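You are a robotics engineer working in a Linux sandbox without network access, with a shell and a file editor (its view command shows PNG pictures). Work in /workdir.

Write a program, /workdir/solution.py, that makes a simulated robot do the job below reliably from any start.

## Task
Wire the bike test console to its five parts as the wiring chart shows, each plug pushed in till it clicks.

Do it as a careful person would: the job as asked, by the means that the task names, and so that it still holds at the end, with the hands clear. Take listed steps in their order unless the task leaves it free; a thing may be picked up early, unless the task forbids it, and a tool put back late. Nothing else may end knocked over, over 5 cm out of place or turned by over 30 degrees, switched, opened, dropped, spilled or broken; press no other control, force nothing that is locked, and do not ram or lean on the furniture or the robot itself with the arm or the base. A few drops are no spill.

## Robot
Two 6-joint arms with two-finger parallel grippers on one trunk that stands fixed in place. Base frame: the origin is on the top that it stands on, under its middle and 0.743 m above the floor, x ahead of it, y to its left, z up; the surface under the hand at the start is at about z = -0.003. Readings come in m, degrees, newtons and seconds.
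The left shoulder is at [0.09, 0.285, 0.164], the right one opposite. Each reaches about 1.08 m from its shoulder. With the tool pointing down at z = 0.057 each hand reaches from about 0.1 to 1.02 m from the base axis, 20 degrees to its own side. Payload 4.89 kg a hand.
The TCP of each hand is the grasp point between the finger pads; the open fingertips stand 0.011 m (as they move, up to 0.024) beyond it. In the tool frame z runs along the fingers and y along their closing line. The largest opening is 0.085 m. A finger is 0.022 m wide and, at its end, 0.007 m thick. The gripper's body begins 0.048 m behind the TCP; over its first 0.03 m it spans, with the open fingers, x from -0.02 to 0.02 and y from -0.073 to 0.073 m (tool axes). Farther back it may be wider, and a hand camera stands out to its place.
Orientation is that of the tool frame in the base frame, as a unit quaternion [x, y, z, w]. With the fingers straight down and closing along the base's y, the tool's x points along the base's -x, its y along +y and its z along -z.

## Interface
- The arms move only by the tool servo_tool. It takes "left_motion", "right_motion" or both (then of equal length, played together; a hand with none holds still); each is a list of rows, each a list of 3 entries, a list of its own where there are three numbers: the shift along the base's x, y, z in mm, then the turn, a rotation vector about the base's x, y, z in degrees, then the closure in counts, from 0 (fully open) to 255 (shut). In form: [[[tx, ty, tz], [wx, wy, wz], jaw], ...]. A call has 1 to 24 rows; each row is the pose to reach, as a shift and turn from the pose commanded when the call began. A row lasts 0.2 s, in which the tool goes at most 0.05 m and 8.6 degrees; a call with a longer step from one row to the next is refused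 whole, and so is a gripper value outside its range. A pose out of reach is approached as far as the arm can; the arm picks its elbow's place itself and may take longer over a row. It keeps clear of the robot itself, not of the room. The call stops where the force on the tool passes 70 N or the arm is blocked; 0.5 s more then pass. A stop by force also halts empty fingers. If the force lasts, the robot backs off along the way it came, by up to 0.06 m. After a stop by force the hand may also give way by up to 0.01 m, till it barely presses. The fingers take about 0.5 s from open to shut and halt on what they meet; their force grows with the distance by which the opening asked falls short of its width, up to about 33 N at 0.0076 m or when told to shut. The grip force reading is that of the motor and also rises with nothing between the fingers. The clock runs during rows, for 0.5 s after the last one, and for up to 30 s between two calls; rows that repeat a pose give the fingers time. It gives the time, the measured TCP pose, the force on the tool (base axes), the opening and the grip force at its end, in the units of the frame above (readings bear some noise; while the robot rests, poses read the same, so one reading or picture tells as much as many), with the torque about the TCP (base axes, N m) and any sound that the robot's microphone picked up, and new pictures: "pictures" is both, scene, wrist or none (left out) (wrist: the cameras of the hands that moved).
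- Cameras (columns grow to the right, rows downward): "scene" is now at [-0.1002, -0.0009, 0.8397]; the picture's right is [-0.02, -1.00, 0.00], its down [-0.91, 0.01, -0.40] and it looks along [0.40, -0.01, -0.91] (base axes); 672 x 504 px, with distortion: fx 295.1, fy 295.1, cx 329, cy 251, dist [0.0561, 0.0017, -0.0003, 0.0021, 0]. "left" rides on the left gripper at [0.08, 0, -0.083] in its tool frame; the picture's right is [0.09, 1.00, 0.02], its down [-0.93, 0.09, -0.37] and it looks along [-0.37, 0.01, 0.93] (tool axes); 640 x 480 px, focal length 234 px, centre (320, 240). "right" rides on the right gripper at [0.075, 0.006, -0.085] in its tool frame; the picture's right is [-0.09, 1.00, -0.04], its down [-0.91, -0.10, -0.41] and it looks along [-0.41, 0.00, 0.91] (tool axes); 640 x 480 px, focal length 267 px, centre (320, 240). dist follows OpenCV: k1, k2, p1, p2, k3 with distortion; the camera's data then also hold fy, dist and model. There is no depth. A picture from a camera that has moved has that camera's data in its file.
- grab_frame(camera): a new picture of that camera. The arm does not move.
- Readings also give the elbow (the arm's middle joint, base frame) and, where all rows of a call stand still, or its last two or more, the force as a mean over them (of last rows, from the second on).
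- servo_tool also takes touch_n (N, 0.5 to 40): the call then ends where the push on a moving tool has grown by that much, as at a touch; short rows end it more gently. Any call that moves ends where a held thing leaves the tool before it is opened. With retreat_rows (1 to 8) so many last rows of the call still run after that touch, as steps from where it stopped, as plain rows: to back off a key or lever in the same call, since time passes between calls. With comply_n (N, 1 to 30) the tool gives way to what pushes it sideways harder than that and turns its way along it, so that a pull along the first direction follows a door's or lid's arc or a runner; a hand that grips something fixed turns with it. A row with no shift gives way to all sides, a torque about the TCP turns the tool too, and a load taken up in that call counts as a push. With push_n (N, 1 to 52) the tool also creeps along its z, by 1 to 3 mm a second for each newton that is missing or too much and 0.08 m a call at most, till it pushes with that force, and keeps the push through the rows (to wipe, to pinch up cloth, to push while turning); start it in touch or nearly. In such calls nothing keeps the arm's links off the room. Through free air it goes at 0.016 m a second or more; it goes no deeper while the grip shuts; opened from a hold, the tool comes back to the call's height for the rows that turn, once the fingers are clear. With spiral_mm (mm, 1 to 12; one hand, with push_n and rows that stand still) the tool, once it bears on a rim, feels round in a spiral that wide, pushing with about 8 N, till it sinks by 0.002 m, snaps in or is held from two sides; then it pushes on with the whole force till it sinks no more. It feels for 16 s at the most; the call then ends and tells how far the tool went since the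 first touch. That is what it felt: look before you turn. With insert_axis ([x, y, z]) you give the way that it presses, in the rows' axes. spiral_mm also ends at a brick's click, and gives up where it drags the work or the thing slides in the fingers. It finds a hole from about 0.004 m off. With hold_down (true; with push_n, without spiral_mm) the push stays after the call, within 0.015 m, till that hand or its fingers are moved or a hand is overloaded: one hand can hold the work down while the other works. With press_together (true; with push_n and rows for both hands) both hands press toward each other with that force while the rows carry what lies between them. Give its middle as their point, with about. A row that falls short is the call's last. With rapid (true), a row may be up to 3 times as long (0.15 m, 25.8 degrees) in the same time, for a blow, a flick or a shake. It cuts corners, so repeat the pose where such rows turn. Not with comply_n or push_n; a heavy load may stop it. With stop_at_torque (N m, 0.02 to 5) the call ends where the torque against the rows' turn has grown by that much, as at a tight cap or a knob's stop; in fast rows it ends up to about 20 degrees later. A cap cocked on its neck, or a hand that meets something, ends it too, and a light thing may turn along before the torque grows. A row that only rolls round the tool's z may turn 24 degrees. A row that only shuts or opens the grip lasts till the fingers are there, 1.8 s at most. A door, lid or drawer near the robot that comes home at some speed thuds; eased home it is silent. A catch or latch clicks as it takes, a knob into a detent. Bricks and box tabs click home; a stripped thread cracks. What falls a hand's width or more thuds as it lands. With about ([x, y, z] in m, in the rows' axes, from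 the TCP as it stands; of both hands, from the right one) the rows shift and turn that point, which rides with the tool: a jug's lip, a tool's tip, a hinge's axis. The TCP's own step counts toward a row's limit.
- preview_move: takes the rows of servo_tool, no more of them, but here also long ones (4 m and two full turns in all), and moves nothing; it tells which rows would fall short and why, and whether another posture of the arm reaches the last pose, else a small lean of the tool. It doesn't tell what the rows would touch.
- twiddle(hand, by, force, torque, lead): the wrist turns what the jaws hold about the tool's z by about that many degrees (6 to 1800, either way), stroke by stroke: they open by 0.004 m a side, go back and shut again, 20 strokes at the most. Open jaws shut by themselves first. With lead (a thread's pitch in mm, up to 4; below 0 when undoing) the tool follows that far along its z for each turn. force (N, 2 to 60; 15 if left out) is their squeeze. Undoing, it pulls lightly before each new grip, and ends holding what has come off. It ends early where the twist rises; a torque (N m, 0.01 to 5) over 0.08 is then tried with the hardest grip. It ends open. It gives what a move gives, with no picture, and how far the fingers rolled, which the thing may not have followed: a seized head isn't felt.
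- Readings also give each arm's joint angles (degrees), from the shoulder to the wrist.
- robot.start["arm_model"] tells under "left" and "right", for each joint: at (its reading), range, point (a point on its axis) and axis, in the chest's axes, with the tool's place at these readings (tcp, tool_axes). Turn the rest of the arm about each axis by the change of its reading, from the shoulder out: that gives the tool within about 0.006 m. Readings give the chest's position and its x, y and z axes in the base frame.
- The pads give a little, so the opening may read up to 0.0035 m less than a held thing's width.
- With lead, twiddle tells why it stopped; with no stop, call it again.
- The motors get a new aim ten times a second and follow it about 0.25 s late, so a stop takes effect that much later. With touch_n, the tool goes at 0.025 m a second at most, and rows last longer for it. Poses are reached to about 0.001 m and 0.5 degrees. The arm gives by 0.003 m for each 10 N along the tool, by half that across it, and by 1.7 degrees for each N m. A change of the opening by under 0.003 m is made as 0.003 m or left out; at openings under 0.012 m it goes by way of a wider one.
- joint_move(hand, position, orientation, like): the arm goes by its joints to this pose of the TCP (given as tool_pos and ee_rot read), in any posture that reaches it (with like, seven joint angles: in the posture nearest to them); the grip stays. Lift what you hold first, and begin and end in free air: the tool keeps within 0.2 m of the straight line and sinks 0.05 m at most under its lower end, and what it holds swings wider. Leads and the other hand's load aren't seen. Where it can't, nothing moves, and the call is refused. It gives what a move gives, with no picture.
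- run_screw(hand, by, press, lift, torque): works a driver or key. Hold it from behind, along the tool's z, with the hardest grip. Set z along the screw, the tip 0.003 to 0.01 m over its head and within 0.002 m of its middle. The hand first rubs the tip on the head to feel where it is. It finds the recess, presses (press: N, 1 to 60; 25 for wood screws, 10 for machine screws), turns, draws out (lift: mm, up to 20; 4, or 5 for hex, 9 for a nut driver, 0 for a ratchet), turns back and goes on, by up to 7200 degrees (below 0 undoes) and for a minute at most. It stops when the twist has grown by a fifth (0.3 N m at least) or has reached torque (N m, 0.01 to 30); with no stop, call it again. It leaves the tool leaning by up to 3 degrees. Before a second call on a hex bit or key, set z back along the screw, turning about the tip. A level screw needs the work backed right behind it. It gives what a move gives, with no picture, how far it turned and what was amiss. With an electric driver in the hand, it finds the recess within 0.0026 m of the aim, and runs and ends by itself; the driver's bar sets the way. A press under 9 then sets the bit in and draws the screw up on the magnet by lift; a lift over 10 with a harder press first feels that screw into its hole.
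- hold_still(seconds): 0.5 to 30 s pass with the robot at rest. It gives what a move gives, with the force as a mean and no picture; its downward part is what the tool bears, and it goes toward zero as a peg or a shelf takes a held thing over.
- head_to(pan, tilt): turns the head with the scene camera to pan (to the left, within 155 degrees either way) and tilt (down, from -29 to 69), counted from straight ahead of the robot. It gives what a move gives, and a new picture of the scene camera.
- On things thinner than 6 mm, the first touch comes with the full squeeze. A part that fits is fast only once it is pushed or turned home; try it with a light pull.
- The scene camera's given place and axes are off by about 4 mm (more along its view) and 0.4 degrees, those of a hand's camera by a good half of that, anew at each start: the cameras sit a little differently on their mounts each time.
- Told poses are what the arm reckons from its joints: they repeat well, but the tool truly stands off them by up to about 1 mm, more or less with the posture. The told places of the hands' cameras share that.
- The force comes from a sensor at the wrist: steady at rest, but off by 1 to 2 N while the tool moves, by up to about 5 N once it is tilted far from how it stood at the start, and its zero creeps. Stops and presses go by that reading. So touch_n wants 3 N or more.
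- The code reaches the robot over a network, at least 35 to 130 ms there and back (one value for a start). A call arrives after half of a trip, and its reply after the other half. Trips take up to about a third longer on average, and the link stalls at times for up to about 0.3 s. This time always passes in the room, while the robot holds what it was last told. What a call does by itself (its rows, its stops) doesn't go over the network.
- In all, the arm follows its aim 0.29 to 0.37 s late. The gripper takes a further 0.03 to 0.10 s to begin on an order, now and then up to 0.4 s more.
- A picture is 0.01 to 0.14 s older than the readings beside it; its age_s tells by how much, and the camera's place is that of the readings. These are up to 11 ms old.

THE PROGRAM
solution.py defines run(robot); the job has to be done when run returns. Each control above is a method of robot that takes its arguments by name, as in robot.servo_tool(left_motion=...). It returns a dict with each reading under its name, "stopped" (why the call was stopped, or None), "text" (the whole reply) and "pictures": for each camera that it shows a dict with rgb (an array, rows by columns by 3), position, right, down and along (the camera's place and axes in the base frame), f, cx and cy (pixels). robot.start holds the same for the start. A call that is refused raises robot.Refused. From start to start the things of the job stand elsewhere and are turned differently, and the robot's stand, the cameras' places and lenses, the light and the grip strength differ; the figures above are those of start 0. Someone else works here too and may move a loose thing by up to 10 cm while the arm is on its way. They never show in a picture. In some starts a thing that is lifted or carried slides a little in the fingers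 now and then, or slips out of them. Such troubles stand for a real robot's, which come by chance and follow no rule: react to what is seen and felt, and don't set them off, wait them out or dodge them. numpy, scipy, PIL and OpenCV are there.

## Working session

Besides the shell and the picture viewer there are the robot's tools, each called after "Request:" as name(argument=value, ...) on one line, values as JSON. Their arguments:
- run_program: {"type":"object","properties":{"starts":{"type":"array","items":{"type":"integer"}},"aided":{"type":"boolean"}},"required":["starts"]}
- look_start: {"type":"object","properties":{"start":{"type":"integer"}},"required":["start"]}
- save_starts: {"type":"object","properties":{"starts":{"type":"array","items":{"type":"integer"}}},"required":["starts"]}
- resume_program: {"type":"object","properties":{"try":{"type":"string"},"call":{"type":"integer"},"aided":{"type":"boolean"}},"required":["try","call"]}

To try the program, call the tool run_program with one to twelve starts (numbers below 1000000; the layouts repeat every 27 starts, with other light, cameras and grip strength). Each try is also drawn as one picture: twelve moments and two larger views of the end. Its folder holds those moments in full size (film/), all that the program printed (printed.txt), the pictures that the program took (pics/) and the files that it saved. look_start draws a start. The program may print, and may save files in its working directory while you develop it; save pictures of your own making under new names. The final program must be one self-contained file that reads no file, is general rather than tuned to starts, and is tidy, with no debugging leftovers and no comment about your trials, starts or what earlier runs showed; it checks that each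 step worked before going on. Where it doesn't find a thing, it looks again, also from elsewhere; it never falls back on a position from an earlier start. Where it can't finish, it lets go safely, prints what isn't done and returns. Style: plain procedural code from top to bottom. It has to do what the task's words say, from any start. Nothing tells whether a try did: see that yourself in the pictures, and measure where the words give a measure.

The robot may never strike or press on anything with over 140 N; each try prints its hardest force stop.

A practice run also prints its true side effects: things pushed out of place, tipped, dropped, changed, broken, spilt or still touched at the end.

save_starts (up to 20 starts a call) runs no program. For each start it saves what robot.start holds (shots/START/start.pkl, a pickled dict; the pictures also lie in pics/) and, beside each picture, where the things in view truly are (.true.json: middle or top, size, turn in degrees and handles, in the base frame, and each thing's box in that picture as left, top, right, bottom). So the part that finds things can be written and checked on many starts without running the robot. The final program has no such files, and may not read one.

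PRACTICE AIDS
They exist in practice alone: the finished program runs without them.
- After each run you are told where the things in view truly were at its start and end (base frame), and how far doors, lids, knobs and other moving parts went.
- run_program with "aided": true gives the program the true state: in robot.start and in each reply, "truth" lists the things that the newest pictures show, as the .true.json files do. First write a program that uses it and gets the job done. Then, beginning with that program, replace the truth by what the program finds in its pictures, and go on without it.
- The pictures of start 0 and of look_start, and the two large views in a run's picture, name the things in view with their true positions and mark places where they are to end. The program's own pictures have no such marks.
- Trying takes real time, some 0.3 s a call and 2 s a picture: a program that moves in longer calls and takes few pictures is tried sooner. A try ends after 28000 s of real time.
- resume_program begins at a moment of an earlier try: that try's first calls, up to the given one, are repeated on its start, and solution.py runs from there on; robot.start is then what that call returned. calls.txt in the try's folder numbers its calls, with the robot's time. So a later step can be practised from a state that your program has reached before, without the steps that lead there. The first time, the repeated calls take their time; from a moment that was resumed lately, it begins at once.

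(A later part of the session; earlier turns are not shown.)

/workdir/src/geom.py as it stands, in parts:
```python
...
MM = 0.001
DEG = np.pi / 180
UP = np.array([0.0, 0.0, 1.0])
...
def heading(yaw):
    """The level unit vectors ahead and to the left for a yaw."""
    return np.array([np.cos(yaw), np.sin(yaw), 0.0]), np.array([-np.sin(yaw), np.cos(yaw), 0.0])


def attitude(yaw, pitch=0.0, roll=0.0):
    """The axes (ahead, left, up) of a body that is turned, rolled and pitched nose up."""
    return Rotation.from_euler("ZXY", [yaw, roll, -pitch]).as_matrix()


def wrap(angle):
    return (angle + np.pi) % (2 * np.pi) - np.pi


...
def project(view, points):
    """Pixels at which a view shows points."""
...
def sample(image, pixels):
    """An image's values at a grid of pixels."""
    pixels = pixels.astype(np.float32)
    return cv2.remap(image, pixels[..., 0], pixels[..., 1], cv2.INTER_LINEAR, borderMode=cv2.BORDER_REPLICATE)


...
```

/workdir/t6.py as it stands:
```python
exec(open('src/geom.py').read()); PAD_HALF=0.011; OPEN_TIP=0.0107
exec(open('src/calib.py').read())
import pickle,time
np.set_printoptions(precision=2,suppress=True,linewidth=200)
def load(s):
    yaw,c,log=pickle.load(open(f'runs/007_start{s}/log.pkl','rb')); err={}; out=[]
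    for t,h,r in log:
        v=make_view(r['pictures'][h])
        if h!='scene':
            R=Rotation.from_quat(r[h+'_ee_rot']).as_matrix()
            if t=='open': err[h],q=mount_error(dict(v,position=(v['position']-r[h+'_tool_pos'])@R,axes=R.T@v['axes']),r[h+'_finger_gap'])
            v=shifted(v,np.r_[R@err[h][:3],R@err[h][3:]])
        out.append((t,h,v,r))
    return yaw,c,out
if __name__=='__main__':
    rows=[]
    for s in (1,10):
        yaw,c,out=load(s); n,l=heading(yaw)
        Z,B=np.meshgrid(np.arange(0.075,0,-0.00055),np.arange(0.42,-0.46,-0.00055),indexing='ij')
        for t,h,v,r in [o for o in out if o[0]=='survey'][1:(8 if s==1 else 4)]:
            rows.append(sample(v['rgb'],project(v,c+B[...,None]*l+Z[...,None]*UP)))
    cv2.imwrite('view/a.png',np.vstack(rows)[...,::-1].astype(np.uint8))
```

View /workdir/view/a.png

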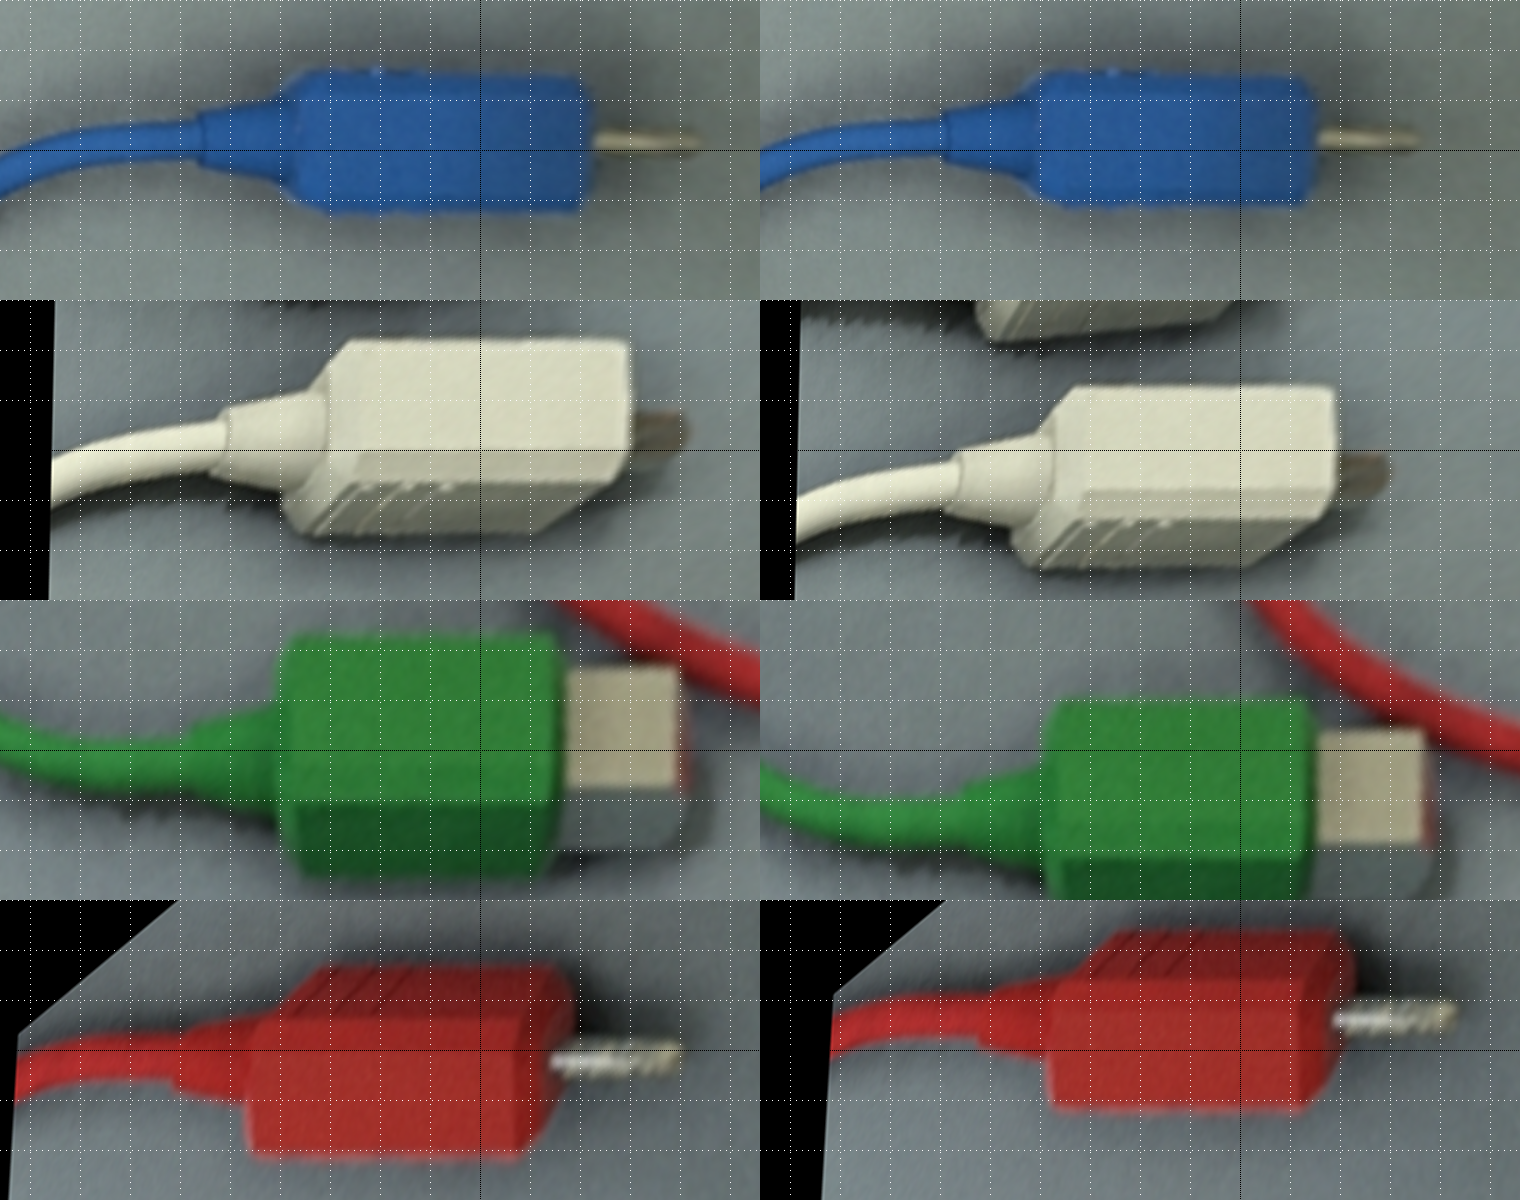

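```bash
cd /workdir && cat > src/plugs.py <<'EOF'


def in_view(view, pixels, margin=2):
    height, width = view["rgb"].shape[:2]
    return ((pixels > margin) & (pixels < np.array([width, height]) - 1 - margin)).all(-1)


def tint(ratio, colour):
    """How strongly colours, given relative to the table's, show a lead's colour: as such, and per brightness."""
    red, green, blue = np.moveaxis(ratio, -1, 0)
    light = (red + green + blue) / 3
    u, v = red - green, (red + green) / 2 - blue
    if colour == "white":
        vivid = np.clip(np.hypot(u, v) / (light + 0.05) / 0.12 - 2.2, 0, 1)
        strength = (red - blue + 0.5 * np.clip(light - 1.08, 0, None)) * (1 - vivid)
        return strength, np.clip(strength / 0.4, 0, 1) * np.clip(light / 0.2 - 3.3, 0, 1)
    hue, spread, full = HUES[colour]
    off = np.abs(wrap(np.arctan2(v, u) - hue * DEG)) / DEG
    strength = np.hypot(u, v) * np.clip((spread - off) / 10, 0, 1)
    return strength, np.clip(strength / (light + 0.1) / full, 0, 1)


def table_map(view, centre, yaw, half, step, valid=None):
    """The leads as seen from above, on a level grid round centre: rows run ahead, columns to the left."""
    ahead, left = heading(yaw)
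    a, b = (np.arange(-size, size, step) for size in half)
    points = centre + a[:, None, None] * ahead + b[None, :, None] * left
    pixels = project(view, points)
    seen = in_view(view, pixels) & (valid(points) if valid else True)
    rgb = sample(view["rgb"], pixels)
    usual = np.median(rgb[seen], 0) if seen.any() else np.full(3, 128.0)
    ratio = (rgb + 4) / (usual + 4)
    plain = seen & (np.ptp(ratio, axis=2) < 0.25 * ratio.mean(2)) & (ratio.mean(2) > 0.55)
    coarse = max(1, round(3 * MM / step))
    ground = cv2.medianBlur(np.where(plain[..., None], rgb, usual)[::coarse, ::coarse].astype(np.uint8), 21)
    ratio = (rgb + 4) / (cv2.resize(cv2.blur(ground.astype(np.float32), (5, 5)), rgb.shape[1::-1]) + 4.5)
    cover = {colour: (tint(ratio, colour)[1] * seen).astype(np.float32) for colour in KINDS}
    return {"corner": points[0, 0], "axes": np.array([left, ahead]).T / step, "step": step, "points": points,
            "seen": seen, "cover": cover, "rgb": rgb}


def on_map(ground, layer, points):
    """A map layer's values under points of any shape."""
    cells = (np.asarray(points) - ground["corner"]) @ ground["axes"]
    return ndimage.map_coordinates(layer, [cells[..., 1], cells[..., 0]], order=1, mode="nearest")


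def plug_spots(ground, colour, scale):
    """The places on a map that look like a plug of a colour, best first, as (score, pose)."""
    cover, step = ground["cover"][colour], ground["step"]
    thick = cv2.GaussianBlur(cover, (0, 0), 4 * MM / step)
    stride = max(1, round(2 * MM / step))
    order = np.argsort(-thick[::stride, ::stride], axis=None)[:900]
    order = order[thick[::stride, ::stride].ravel()[order] > 0.5]
    centres = ground["points"][::stride, ::stride].reshape(-1, 3)[order]
    half = SHAPES[KINDS[colour]]["width"] / 2 / MM
    patches = [(1.0, np.linspace(-11, 11, 6), [2.5 - half, 0, half - 2.5]), (0.3, [-19, -23, -27], [0]),
               (-0.5, np.linspace(-12, 12, 5), [-half - 5, half + 5]), (-0.4, [20, 24, 28], [-4, 0, 4]),
               (-0.3, [-21, -26], [-8, 8])]
    probes = np.array([[x, y, 0, weight / len(xs) / len(ys)] for weight, xs, ys in patches for x in xs for y in ys])
    yaws = np.arange(-180, 180, 7.5) * DEG
    turned = np.array([probes[:, :3] @ attitude(yaw).T for yaw in yaws]) * MM * scale
    scores = on_map(ground, cover, centres[:, None, None] + turned) @ probes[:, 3] / 1.3
    spots = []
    while scores.size and scores.max() > 0.45 and len(spots) < 5:
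        i, j = np.unravel_index(scores.argmax(), scores.shape)
        spots.append((scores[i, j], np.r_[centres[i], yaws[j], 0, 0]))
        apart = np.abs((centres - centres[i]) @ attitude(yaws[j]))
        scores[(apart[:, 0] < 26 * MM) & (apart[:, 1] < 10 * MM)] = 0
    return spots


def plug_solids(kind, scale):
    """The corners of a plug's body, strain relief and first bit of cord, about the body's middle."""
    body = []
    for x, inset in ((-BODY / 2, 2 * MM), (2 * MM - BODY / 2, 0), (BODY / 2 - MM, 0), (BODY / 2, MM)):
        y, z = SHAPES[kind]["width"] / 2 - inset, HEIGHT / 2 - inset
        body += [[x, i * (y - cut), j * (z - 2 * MM + cut)] for i in (1, -1) for j in (1, -1) for cut in (0, 2 * MM)]
    turns = np.arange(12) * np.pi / 6
    rings = [np.c_[np.full(12, -BODY / 2 - x * MM), radius * MM * np.cos(turns), radius * MM * np.sin(turns)]
             for x, radius in ((0, 4.2), (9, 2.7), (7, 2.6), (20, 5))]
    return [np.array(body) * scale, np.vstack(rings[:2]) * scale, np.vstack(rings[2:]) * scale]


def placed(pose, points):
    return pose[:3] + np.asarray(points) @ attitude(*pose[3:]).T


def plug_outline(view, pose, solids):
    """Points (in the plug's frame) on the outline that a view has of a plug, with their normals in the picture."""
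    flat = [project(view, placed(pose, solid)).astype(np.float32) for solid in solids]
    hulls = [cv2.convexHull(corners, returnPoints=False).ravel() for corners in flat]
    points, normals = [], []
    for k in (0, 1):
        ring, solid = flat[k][hulls[k]], solids[k][hulls[k]]
        sides = np.roll(ring, -1, 0) - ring
        lengths = np.linalg.norm(sides, axis=1) + 1e-9
        ends = np.cumsum(lengths)
        for at in (np.arange((64, 24)[k]) + 0.5) * ends[-1] / (64, 24)[k]:
            i = np.searchsorted(ends, at)
            part = 1 - (ends[i] - at) / lengths[i]
            pixel = (ring[i] + part * sides[i]).tolist()
            if all(cv2.pointPolygonTest(flat[m][hulls[m]], pixel, True) < (-1, -1, 0)[m] for m in range(3) if m != k):
                points.append(solid[i] + part * (solid[(i + 1) % len(ring)] - solid[i]))
                normals.append(sides[i, ::-1] * [1, -1] / lengths[i])
    return np.array(points), np.array(normals)


def plug_edges(view, colour, pose, solids, reach):
    """Where a plug's colour really ends near its outline: the points, normals and edges, and the outline's count."""
    points, normals = plug_outline(view, pose, solids)
    pixels = project(view, placed(pose, points))
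    offsets = np.arange(-reach - 1.5, reach + 1.6, 0.25)
    rgb = sample(view["rgb"], pixels[:, None] + offsets[:, None] * normals[:, None])
    strength, cover = tint((rgb + 4) / (view["table"] + 4), colour)
    inside, outside = strength[:, :-12], strength[:, 12:]
    fall = (inside - outside) / (np.abs(inside) + np.abs(outside) + 0.25) * (cover[:, :-12] > 0.3)
    best = (fall * (1 - 0.35 * (offsets[6:-6] / reach) ** 2)).argmax(1)
    window = best[:, None] + np.arange(12)
    slope = np.take_along_axis(-np.diff(strength, axis=1), window, 1)
    slope = np.clip(slope - 0.3 * slope.max(1, keepdims=True), 0, None) + 1e-9
    edges = pixels + normals * (((offsets[window] + 0.125) * slope).sum(1) / slope.sum(1))[:, None]
    good = (fall[np.arange(len(best)), best] > 0.2) & in_view(view, pixels)
    return points[good], normals[good], edges[good], len(points)


def fit_plug(views, colour, scale, guess, spread, prior=None):
    """Fits a plug's pose to its outline in views; spread tells how far it may lie from the prior.

    Also returns the share of the outline that fits in each view."""
    solids = plug_solids(KINDS[colour], scale)
    prior = guess if prior is None else prior
    sigma = np.array(spread) * ([MM] * 3 + [DEG] * 3)
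    pose = np.array(guess, float)
    for reach in (5, 3, 2):
        found = [plug_edges(view, colour, pose, solids, reach) for view in views]

        def across(trial):
            return [((project(view, placed(trial, points)) - edges) * normals).sum(1)
                    for view, (points, normals, edges, _) in zip(views, found)]

        def misfit(trial):
            off = np.concatenate(across(trial)) / (0.25 * reach)
            return np.r_[0.7 * np.sign(off) * np.sqrt(np.log1p(off ** 2)), (trial - prior) / sigma]

        pose = least_squares(misfit, pose, x_scale=[MM] * 3 + [3 * DEG] * 3, max_nfev=15).x
    return pose, [np.sum(np.abs(off) < 0.9) / edges[3] for off, edges in zip(across(pose), found)]
EOF
cat > src/const.py <<'EOF'
PAD_HALF = 11 * MM
OPEN_TIP = 10.7 * MM
KINDS = {"red": "jack", "blue": "jack", "yellow": "jack", "green": "block", "white": "barrel"}
HUES = {"red": (28, 32, 0.9), "yellow": (82, 29, 0.95), "green": (155, 42, 0.55), "blue": (240, 42, 0.55)}
BODY, HEIGHT = 29 * MM, 13.5 * MM
SHAPES = {"jack": {"width": 13.5 * MM, "nose": 14 * MM}, "barrel": {"width": 13.5 * MM, "nose": 9.5 * MM},
          "block": {"width": 16.5 * MM, "nose": 13 * MM}}
EOF
cat > t10.py <<'EOF'
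from t6 import *
exec(open('src/const.py').read()); exec(open('src/plugs.py').read())
rows=[]; SC={0:.969,1:1.0,4:.967,5:.955,8:1.006,10:1.023}; E={}; crops=[]
COL={'red':(255,0,0),'blue':(0,80,255),'yellow':(255,255,0),'green':(0,255,0),'white':(255,255,255)}
for s in SC:
    yaw,c,out=load(s); n,l=heading(yaw); c=c-0.007*n; sc=SC[s]
    tr=[t for t in out[0][3]['truth'] if 'plug' in t['name']]; tz=np.median([t['foot_top_z'][0] for t in tr])
    valid=lambda P:(P-c)@n<-0.016
    for k,(t,h,v,r) in enumerate(out):
        if t not in('top','scene'): continue
        t0=time.time()
        g=table_map(v,c-0.19*n+(tz+0.007)*UP,yaw,(0.19,0.6),0.002,valid) if t=='scene' else table_map(v,v['position']*[1,1,0]+(tz+0.007)*UP,yaw,(0.16,0.16),0.001,valid)
        v['table']=np.median(g['rgb'][g['seen']],0)
        if t=='scene' or k==8: rows.append(cv2.resize(sum(g['cover'][q][...,None]*np.array(COL[q]) for q in COL).clip(0,255)[::-1,::-1],(600 if t=='scene' else 190,190)))
        for col in KINDS:
            sp=plug_spots(g,col,sc)
            T=[np.r_[np.array(p['centre'])-heading((p['yaw']+90)*DEG)[0]*SHAPES[KINDS[col]]['nose']*sc/2,(p['yaw']+90)*DEG] for p in tr if p['name'].startswith(col)]
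            used=[]
            for score,p in sp:
                d=[np.linalg.norm(p[:2]-q[:2]) for q in T]; q=T[np.argmin(d)]; ok=min(d)<0.012 and abs(wrap(p[3]-q[3]))<0.5
                sh=[0]
                if t=='top': p,sh=fit_plug([v],col,sc,p,(10,10,0.5,15,2,2))
                if not ok: print(s,t,col,'false',round(score,2),round(min(d)*1000),round(wrap(p[3]-q[3])/DEG),sh)
                else:
                    used.append(np.argmin(d)); E.setdefault((t,col),[]).append([*((p[:3]-q[:3])@attitude(q[3])/MM),wrap(p[3]-q[3])/DEG,score,sh[0]])
            if t=='scene' and len(used)<2: print(s,'missing',col)
print(time.time()-t0)
for k in sorted(E): x=np.array(E[k]); print(k,len(x),x.mean(0),x.std(0)[:4],x.min(0)[4:])
R=[np.hstack(rows[i:i+4]) for i in range(0,12,4)]
cv2.imwrite('view/a.png',np.vstack(R)[...,::-1].astype(np.uint8))
EOF
python3 t10.py
```

```text
0 scene red false 0.57 20 -168 [0]
0 scene red false 0.5 22 167 [0]
0 scene blue false 0.5 27 -174 [0]
0 scene white false 0.68 478 16 [0]
0 scene white false 0.52 27 172 [0]
0 top red false 0.6 47 165 [np.float64(0.1935483870967742)]
0 top red false 0.57 86 118 [np.float64(0.29411764705882354)]
0 top red false 0.51 27 166 [np.float64(0.21212121212121213)]
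0 top blue false 0.61 55 87 [np.float64(0.08196721311475409)]
0 top green false 0.6 8 89 [np.float64(0.2903225806451613)]
0 top green false 0.52 6 56 [np.float64(0.23809523809523808)]
0 top red false 0.56 23 160 [np.float64(0.36507936507936506)]
0 top red false 0.46 117 -143 [np.float64(0.16129032258064516)]
0 top yellow false 0.57 98 0 [np.float64(0.19696969696969696)]
0 top yellow false 0.48 25 160 [np.float64(0.12307692307692308)]
0 top white false 0.6 91 139 [np.float64(0.13846153846153847)]
1 scene red false 0.57 24 167 [0]
1 scene red false 0.56 146 -88 [0]
1 scene red false 0.54 27 -168 [0]
1 scene blue false 0.53 21 -173 [0]
1 scene yellow false 0.48 25 -174 [0]
1 scene yellow false 0.47 26 165 [0]
1 scene white false 0.64 150 -131 [0]
1 scene white false 0.62 106 26 [0]
1 scene white false 0.61 23 -172 [0]
1 top red false 0.6 42 173 [np.float64(0.203125)]
1 top red false 0.58 118 -39 [np.float64(0.18181818181818182)]
1 top red false 0.54 134 141 [np.float64(0.208955223880597)]
1 top blue false 0.64 52 104 [np.float64(0.0967741935483871)]
1 top white false 0.46 104 97 [np.float64(0.25)]
1 top red false 0.65 90 22 [np.float64(0.359375)]
1 top red false 0.59 129 144 [np.float64(0.25757575757575757)]
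1 top red false 0.56 71 -138 [np.float64(0.3709677419354839)]
1 top blue false 0.5 26 -165 [np.float64(0.22058823529411764)]
1 top green false 0.48 126 -22 [np.float64(0.04838709677419355)]
1 top white false 0.59 23 -179 [np.float64(0.30158730158730157)]
1 top white false 0.52 23 155 [np.float64(0.19047619047619047)]
1 top white false 0.51 92 -132 [np.float64(0.12307692307692308)]
1 top yellow false 0.6 25 -168 [np.float64(0.4117647058823529)]
1 top yellow false 0.53 28 159 [np.float64(0.35294117647058826)]
1 top blue false 0.57 49 55 [np.float64(0.14285714285714285)]
1 top yellow false 0.68 51 -49 [np.float64(0.19047619047619047)]
1 top yellow false 0.56 78 141 [np.float64(0.15384615384615385)]
1 top white false 0.56 23 -174 [np.float64(0.3333333333333333)]
1 top white false 0.53 100 14 [np.float64(0.21212121212121213)]
4 scene red false 0.5 29 174 [0]
4 scene red false 0.45 30 -167 [0]
4 scene blue false 0.5 29 -171 [0]
4 scene white false 0.51 32 -177 [0]
4 scene white false 0.5 724 33 [0]
4 scene white false 0.49 746 -162 [0]
4 top red false 0.63 131 29 [np.float64(0.1111111111111111)]
4 top red false 0.62 89 128 [np.float64(0.1791044776119403)]
4 top red false 0.6 35 150 [np.float64(0.16176470588235295)]
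4 top blue false 0.5 27 -160 [np.float64(0.1323529411764706)]
4 top yellow false 0.54 26 161 [np.float64(0.22058823529411764)]
4 top white false 0.53 24 -174 [np.float64(0.3125)]
4 top blue false 0.52 39 -177 [np.float64(0.16666666666666666)]
4 top white false 0.52 24 -160 [np.float64(0.296875)]
5 scene red false 0.65 19 167 [0]
5 scene white false 0.69 528 7 [0]
5 scene white false 0.64 306 -23 [0]
5 scene white false 0.54 25 -173 [0]
5 top red false 0.62 14 -87 [np.float64(0.45454545454545453)]
5 top red false 0.6 72 -40 [np.float64(0.22388059701492538)]
5 top red false 0.58 97 -12 [np.float64(0.1875)]
5 top green false 0.5 17 -65 [np.float64(0.22727272727272727)]
5 top red false 0.63 134 98 [np.float64(0.3333333333333333)]
5 top red false 0.62 110 -16 [np.float64(0.375)]
5 top blue false 0.54 29 167 [np.float64(0.3484848484848485)]
5 top blue false 0.58 33 164 [np.float64(0.31666666666666665)]
5 top blue false 0.58 52 136 [np.float64(0.140625)]
5 top yellow false 0.52 26 -163 [np.float64(0.14925373134328357)]
5 top white false 0.48 27 158 [np.float64(0.208955223880597)]
8 scene red false 0.48 28 167 [0]
8 scene blue false 0.46 27 -174 [0]
8 scene white false 0.55 24 170 [0]
8 scene white false 0.54 27 -170 [0]
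8 scene white false 0.53 324 34 [0]
8 top red false 0.57 41 -167 [np.float64(0.20588235294117646)]
8 top green false 0.46 26 162 [np.float64(0.12698412698412698)]
8 top blue false 0.53 25 180 [np.float64(0.3125)]
8 top green false 0.47 10 -134 [np.float64(0.27419354838709675)]
8 top yellow false 0.57 165 -63 [np.float64(0.203125)]
8 top yellow false 0.52 24 164 [np.float64(0.375)]
8 top yellow false 0.5 24 -163 [np.float64(0.4153846153846154)]
8 top white false 0.53 25 -157 [np.float64(0.16923076923076924)]
8 top blue false 0.48 30 177 [np.float64(0.1323529411764706)]
8 top yellow false 0.61 13 36 [np.float64(0.3225806451612903)]
8 top yellow false 0.55 25 -164 [np.float64(0.4307692307692308)]
8 top white false 0.57 24 -179 [np.float64(0.3880597014925373)]
10 scene red false 0.56 48 -37 [0]
10 scene red false 0.51 26 -172 [0]
10 scene red false 0.47 54 -104 [0]
10 scene blue false 0.51 26 -172 [0]
10 scene blue false 0.48 26 174 [0]
10 scene yellow false 0.47 22 -172 [0]
10 scene yellow false 0.47 24 172 [0]
10 scene white false 0.72 448 -150 [0]
10 scene white false 0.66 375 6 [0]
10 scene white false 0.55 26 -172 [0]
10 top red false 0.57 26 -159 [np.float64(0.44776119402985076)]
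10 top red false 0.51 53 -113 [np.float64(0.18840579710144928)]
10 top blue false 0.55 25 -162 [np.float64(0.3235294117647059)]
10 top blue false 0.52 24 155 [np.float64(0.19117647058823528)]
10 top yellow false 0.54 23 160 [np.float64(0.43548387096774194)]
10 top yellow false 0.51 25 -164 [np.float64(0.4444444444444444)]
10 top blue false 0.53 26 -178 [np.float64(0.25396825396825395)]
10 top blue false 0.52 24 159 [np.float64(0.2878787878787879)]
10 top white false 0.5 24 -156 [np.float64(0.31746031746031744)]
0.20775246620178223
('scene', 'blue') 12 [-0.46 -1.18  0.5  -0.67  0.83  0.  ] [3.42 4.67 0.5  2.88] [0.78 0.  ]
('scene', 'green') 12 [ 0.75 -0.65  0.42  1.79  0.83  0.  ] [3.38 5.19 0.49 1.9 ] [0.77 0.  ]
('scene', 'red') 12 [ 2.38 -1.92  0.5   2.79  0.77  0.  ] [3.28 5.2  0.5  4.5 ] [0.59 0.  ]
('scene', 'white') 12 [ 0.75 -2.74  0.5  -0.08  0.92  0.  ] [4.14 4.08 0.5  2.55] [0.88 0.  ]
('scene', 'yellow') 12 [ 0.56 -0.71  0.42 -1.92  0.71  0.  ] [4.68 5.29 0.49 3.08] [0.65 0.  ]
('top', 'blue') 22 [ 0.07  0.24  0.52 -0.22  0.93  0.98] [1.04 0.58 0.5  0.49] [0.68 0.82]
('top', 'green') 23 [0.45 0.05 0.43 0.5  0.95 0.96] [1.01 0.54 0.47 1.82] [0.47 0.52]
('top', 'red') 12 [ 0.31 -0.2   0.68 -0.13  0.94  0.99] [0.62 0.57 0.47 0.87] [0.8  0.95]
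('top', 'white') 23 [-0.29  0.11  0.37  0.1   0.98  0.88] [0.77 0.49 0.51 0.88] [0.95 0.61]
('top', 'yellow') 14 [ 0.28  0.19  0.54 -0.07  0.96  1.  ] [0.64 0.36 0.52 0.53] [0.87 0.97]
```

View /workdir/view/a.png

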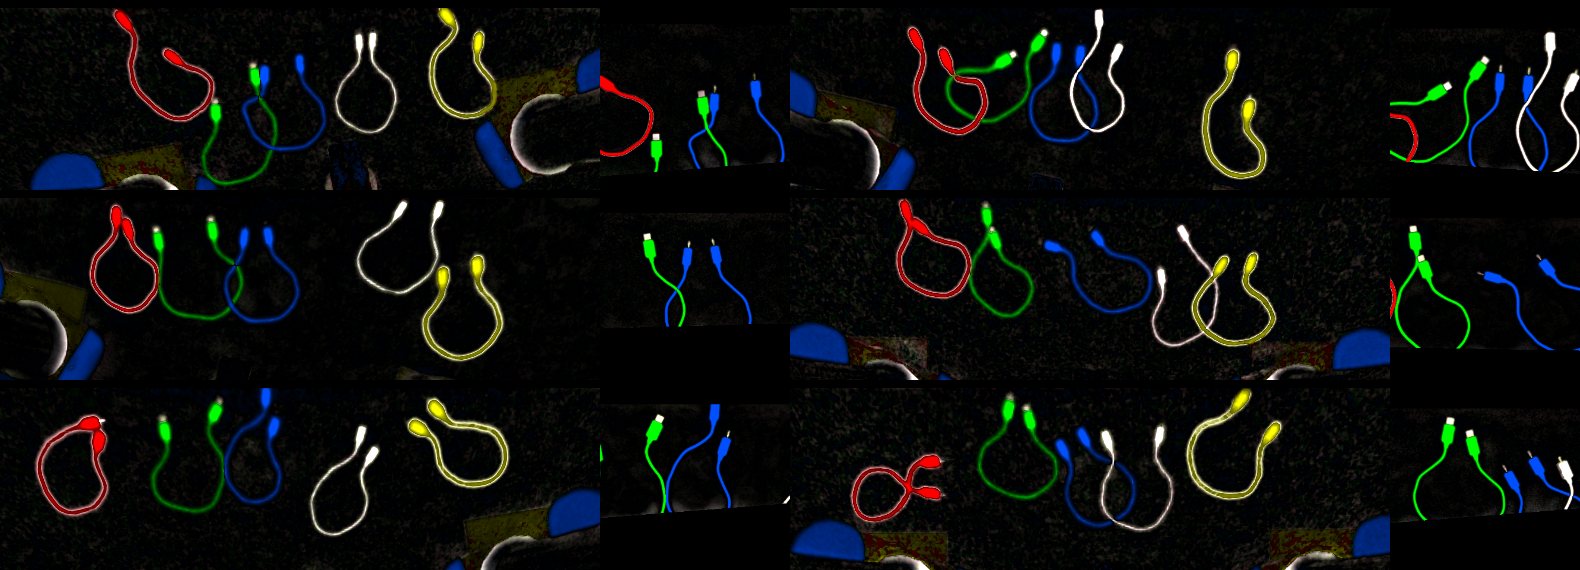

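```bash
cd /workdir && ls && cat src/geom.py src/const.py src/calib.py
```

```text
base0.py
crop.py
dev.py
mont.py
pics
runs
shots
solution.py
src
start0
t1.py
t10.py
t2.py
t3.py
t4.py
t5.py
t6.py
t7.py
t8.py
t9.py
view
import re

import cv2
import numpy as np
from scipy import ndimage
from scipy.optimize import least_squares
from scipy.spatial.transform import Rotation

MM = 0.001
DEG = np.pi / 180
UP = np.array([0.0, 0.0, 1.0])
HANDS = ("left", "right")
SIDE = {"left": 1, "right": -1}
OTHER = {"left": "right", "right": "left"}
FINGERS_DOWN = np.diag([-1.0, 1.0, -1.0])


def heading(yaw):
    """The level unit vectors ahead and to the left for a yaw."""
    return np.array([np.cos(yaw), np.sin(yaw), 0.0]), np.array([-np.sin(yaw), np.cos(yaw), 0.0])


def attitude(yaw, pitch=0.0, roll=0.0):
    """The axes (ahead, left, up) of a body that is turned, rolled and pitched nose up."""
    return Rotation.from_euler("ZXY", [yaw, roll, -pitch]).as_matrix()


def wrap(angle):
    return (angle + np.pi) % (2 * np.pi) - np.pi


def tool_axes(pose):
    """A pose is [x, y, z, yaw, lean, roll]; with lean the fingers point ahead and down."""
    return attitude(*pose[3:]) @ FINGERS_DOWN


def pose_from(position, axes, near_yaw):
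    yaw, roll, pitch = Rotation.from_matrix(axes @ FINGERS_DOWN).as_euler("ZXY")
    return np.r_[position, near_yaw + wrap(yaw - near_yaw), -pitch, roll]


def project(view, points):
    """Pixels at which a view shows points."""
    seen = (np.asarray(points) - view["position"]) @ view["axes"]
    depth = np.maximum(seen[..., 2], 1e-3)
    x, y = np.clip(seen[..., 0] / depth, -2, 2), np.clip(seen[..., 1] / depth, -2, 2)
    if view["dist"].any():
        k1, k2, p1, p2, k3 = view["dist"]
        r2 = np.minimum(x * x + y * y, 3.0)
        bulge = 1 + r2 * (k1 + r2 * (k2 + r2 * k3))
        x, y = (x * bulge + 2 * p1 * x * y + p2 * (r2 + 2 * x * x),
                y * bulge + 2 * p2 * x * y + p1 * (r2 + 2 * y * y))
    return np.stack([x, y], -1) * view["focal"] + view["centre"]


def sample(image, pixels):
    """An image's values at a grid of pixels."""
    pixels = pixels.astype(np.float32)
    return cv2.remap(image, pixels[..., 0], pixels[..., 1], cv2.INTER_LINEAR, borderMode=cv2.BORDER_REPLICATE)


def make_view(picture):
    axes = np.array([picture["right"], picture["down"], picture["along"]], float).T
    return {"rgb": np.asarray(picture["rgb"], np.float32), "position": np.array(picture["position"], float),
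            "axes": Rotation.from_matrix(axes).as_matrix(),
            "focal": np.array([picture["f"], picture.get("fy", picture["f"])], float),
            "centre": np.array([picture["cx"], picture["cy"]], float) - 0.5,
            "dist": np.array(picture.get("dist", np.zeros(5)), float)}
PAD_HALF = 11 * MM
OPEN_TIP = 10.7 * MM
KINDS = {"red": "jack", "blue": "jack", "yellow": "jack", "green": "block", "white": "barrel"}
HUES = {"red": (28, 32, 0.9), "yellow": (82, 29, 0.95), "green": (155, 42, 0.55), "blue": (240, 42, 0.55)}
BODY, HEIGHT = 29 * MM, 13.5 * MM
SHAPES = {"jack": {"width": 13.5 * MM, "nose": 14 * MM}, "barrel": {"width": 13.5 * MM, "nose": 9.5 * MM},
          "block": {"width": 16.5 * MM, "nose": 13 * MM}}


def pad_outline(gap):
    """Points on the dark edges of both open pads in the tool frame, with each edge's direction and outward side."""
    rows = []
    for side in (1, -1):
        inner, back = side * gap / 2, side * (gap / 2 + 1.3 * MM)
        rows += [[-PAD_HALF, inner, OPEN_TIP - z, 0, 0, 1, -1, 0, 0] for z in np.linspace(4, 28, 12) * MM]
        rows += [[PAD_HALF, back, OPEN_TIP - z, 0, 0, 1, 1, 0, 0] for z in np.linspace(4, 34, 12) * MM]
        rows += [[x, inner, OPEN_TIP, 1, 0, 0, 0, 0, 1] for x in np.linspace(-8, 8, 12) * MM]
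    return np.split(np.array(rows), 3, axis=1)


def shifted(view, error):
    return dict(view, position=view["position"] + error[:3],
                axes=Rotation.from_rotvec(error[3:]).as_matrix() @ view["axes"])


def edge_normals(view, points, tangents, outward):
    pixels = project(view, points)
    normals = (project(view, points + 1e-4 * tangents) - pixels)[:, ::-1] * [1, -1]
    normals /= np.linalg.norm(normals, axis=1, keepdims=True) + 1e-12
    away = project(view, points + 1e-4 * outward) - pixels
    return pixels, normals * np.sign((normals * away).sum(1, keepdims=True))


def mount_error(view, gap):
    """How far a hand camera sits off its told place, from a view of its own open pads (all in the tool frame).

    Also returns the share of the pads' outline that fits."""
    bright = view["rgb"].max(2)
    level = np.log(cv2.GaussianBlur(bright, (0, 0), 0.7) + 5)
    points, tangents, outward = pad_outline(gap)
    _, normals = edge_normals(view, points, tangents, outward)
    shifts = np.stack(np.meshgrid(*[np.arange(-9, 9.1, 0.75) * MM] * 3), -1).reshape(-1, 1, 3)
    pixels = project(view, points - shifts)
    steps = sample(level, pixels + 1.2 * normals) - sample(level, pixels - 1.2 * normals)
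    error = np.r_[shifts[np.tanh(steps / 0.4).mean(1).argmax(), 0], 0, 0, 0]
    offsets = np.arange(-2.5, 2.6, 0.25)
    for _ in range(2):
        pixels, normals = edge_normals(shifted(view, error), points, tangents, outward)
        rise = np.diff(sample(bright, pixels[:, None] + offsets[:, None] * normals[:, None]), axis=1)
        rise = np.clip(rise - 0.3 * rise.max(1, keepdims=True), 0, None) + 1e-9
        edge = pixels + normals * (rise @ (offsets[1:] - 0.125) / rise.sum(1))[:, None]

        def misfit(guess):
            across = ((project(shifted(view, guess), points) - edge) * normals).sum(1)
            return np.r_[across / 0.3, guess[:3] / (3 * MM), guess[3:] / (0.15 * DEG)]

        error = least_squares(misfit, error, loss="cauchy", x_scale=MM).x
    return error, np.mean(np.abs(misfit(error)[:-6]) < 2)
```

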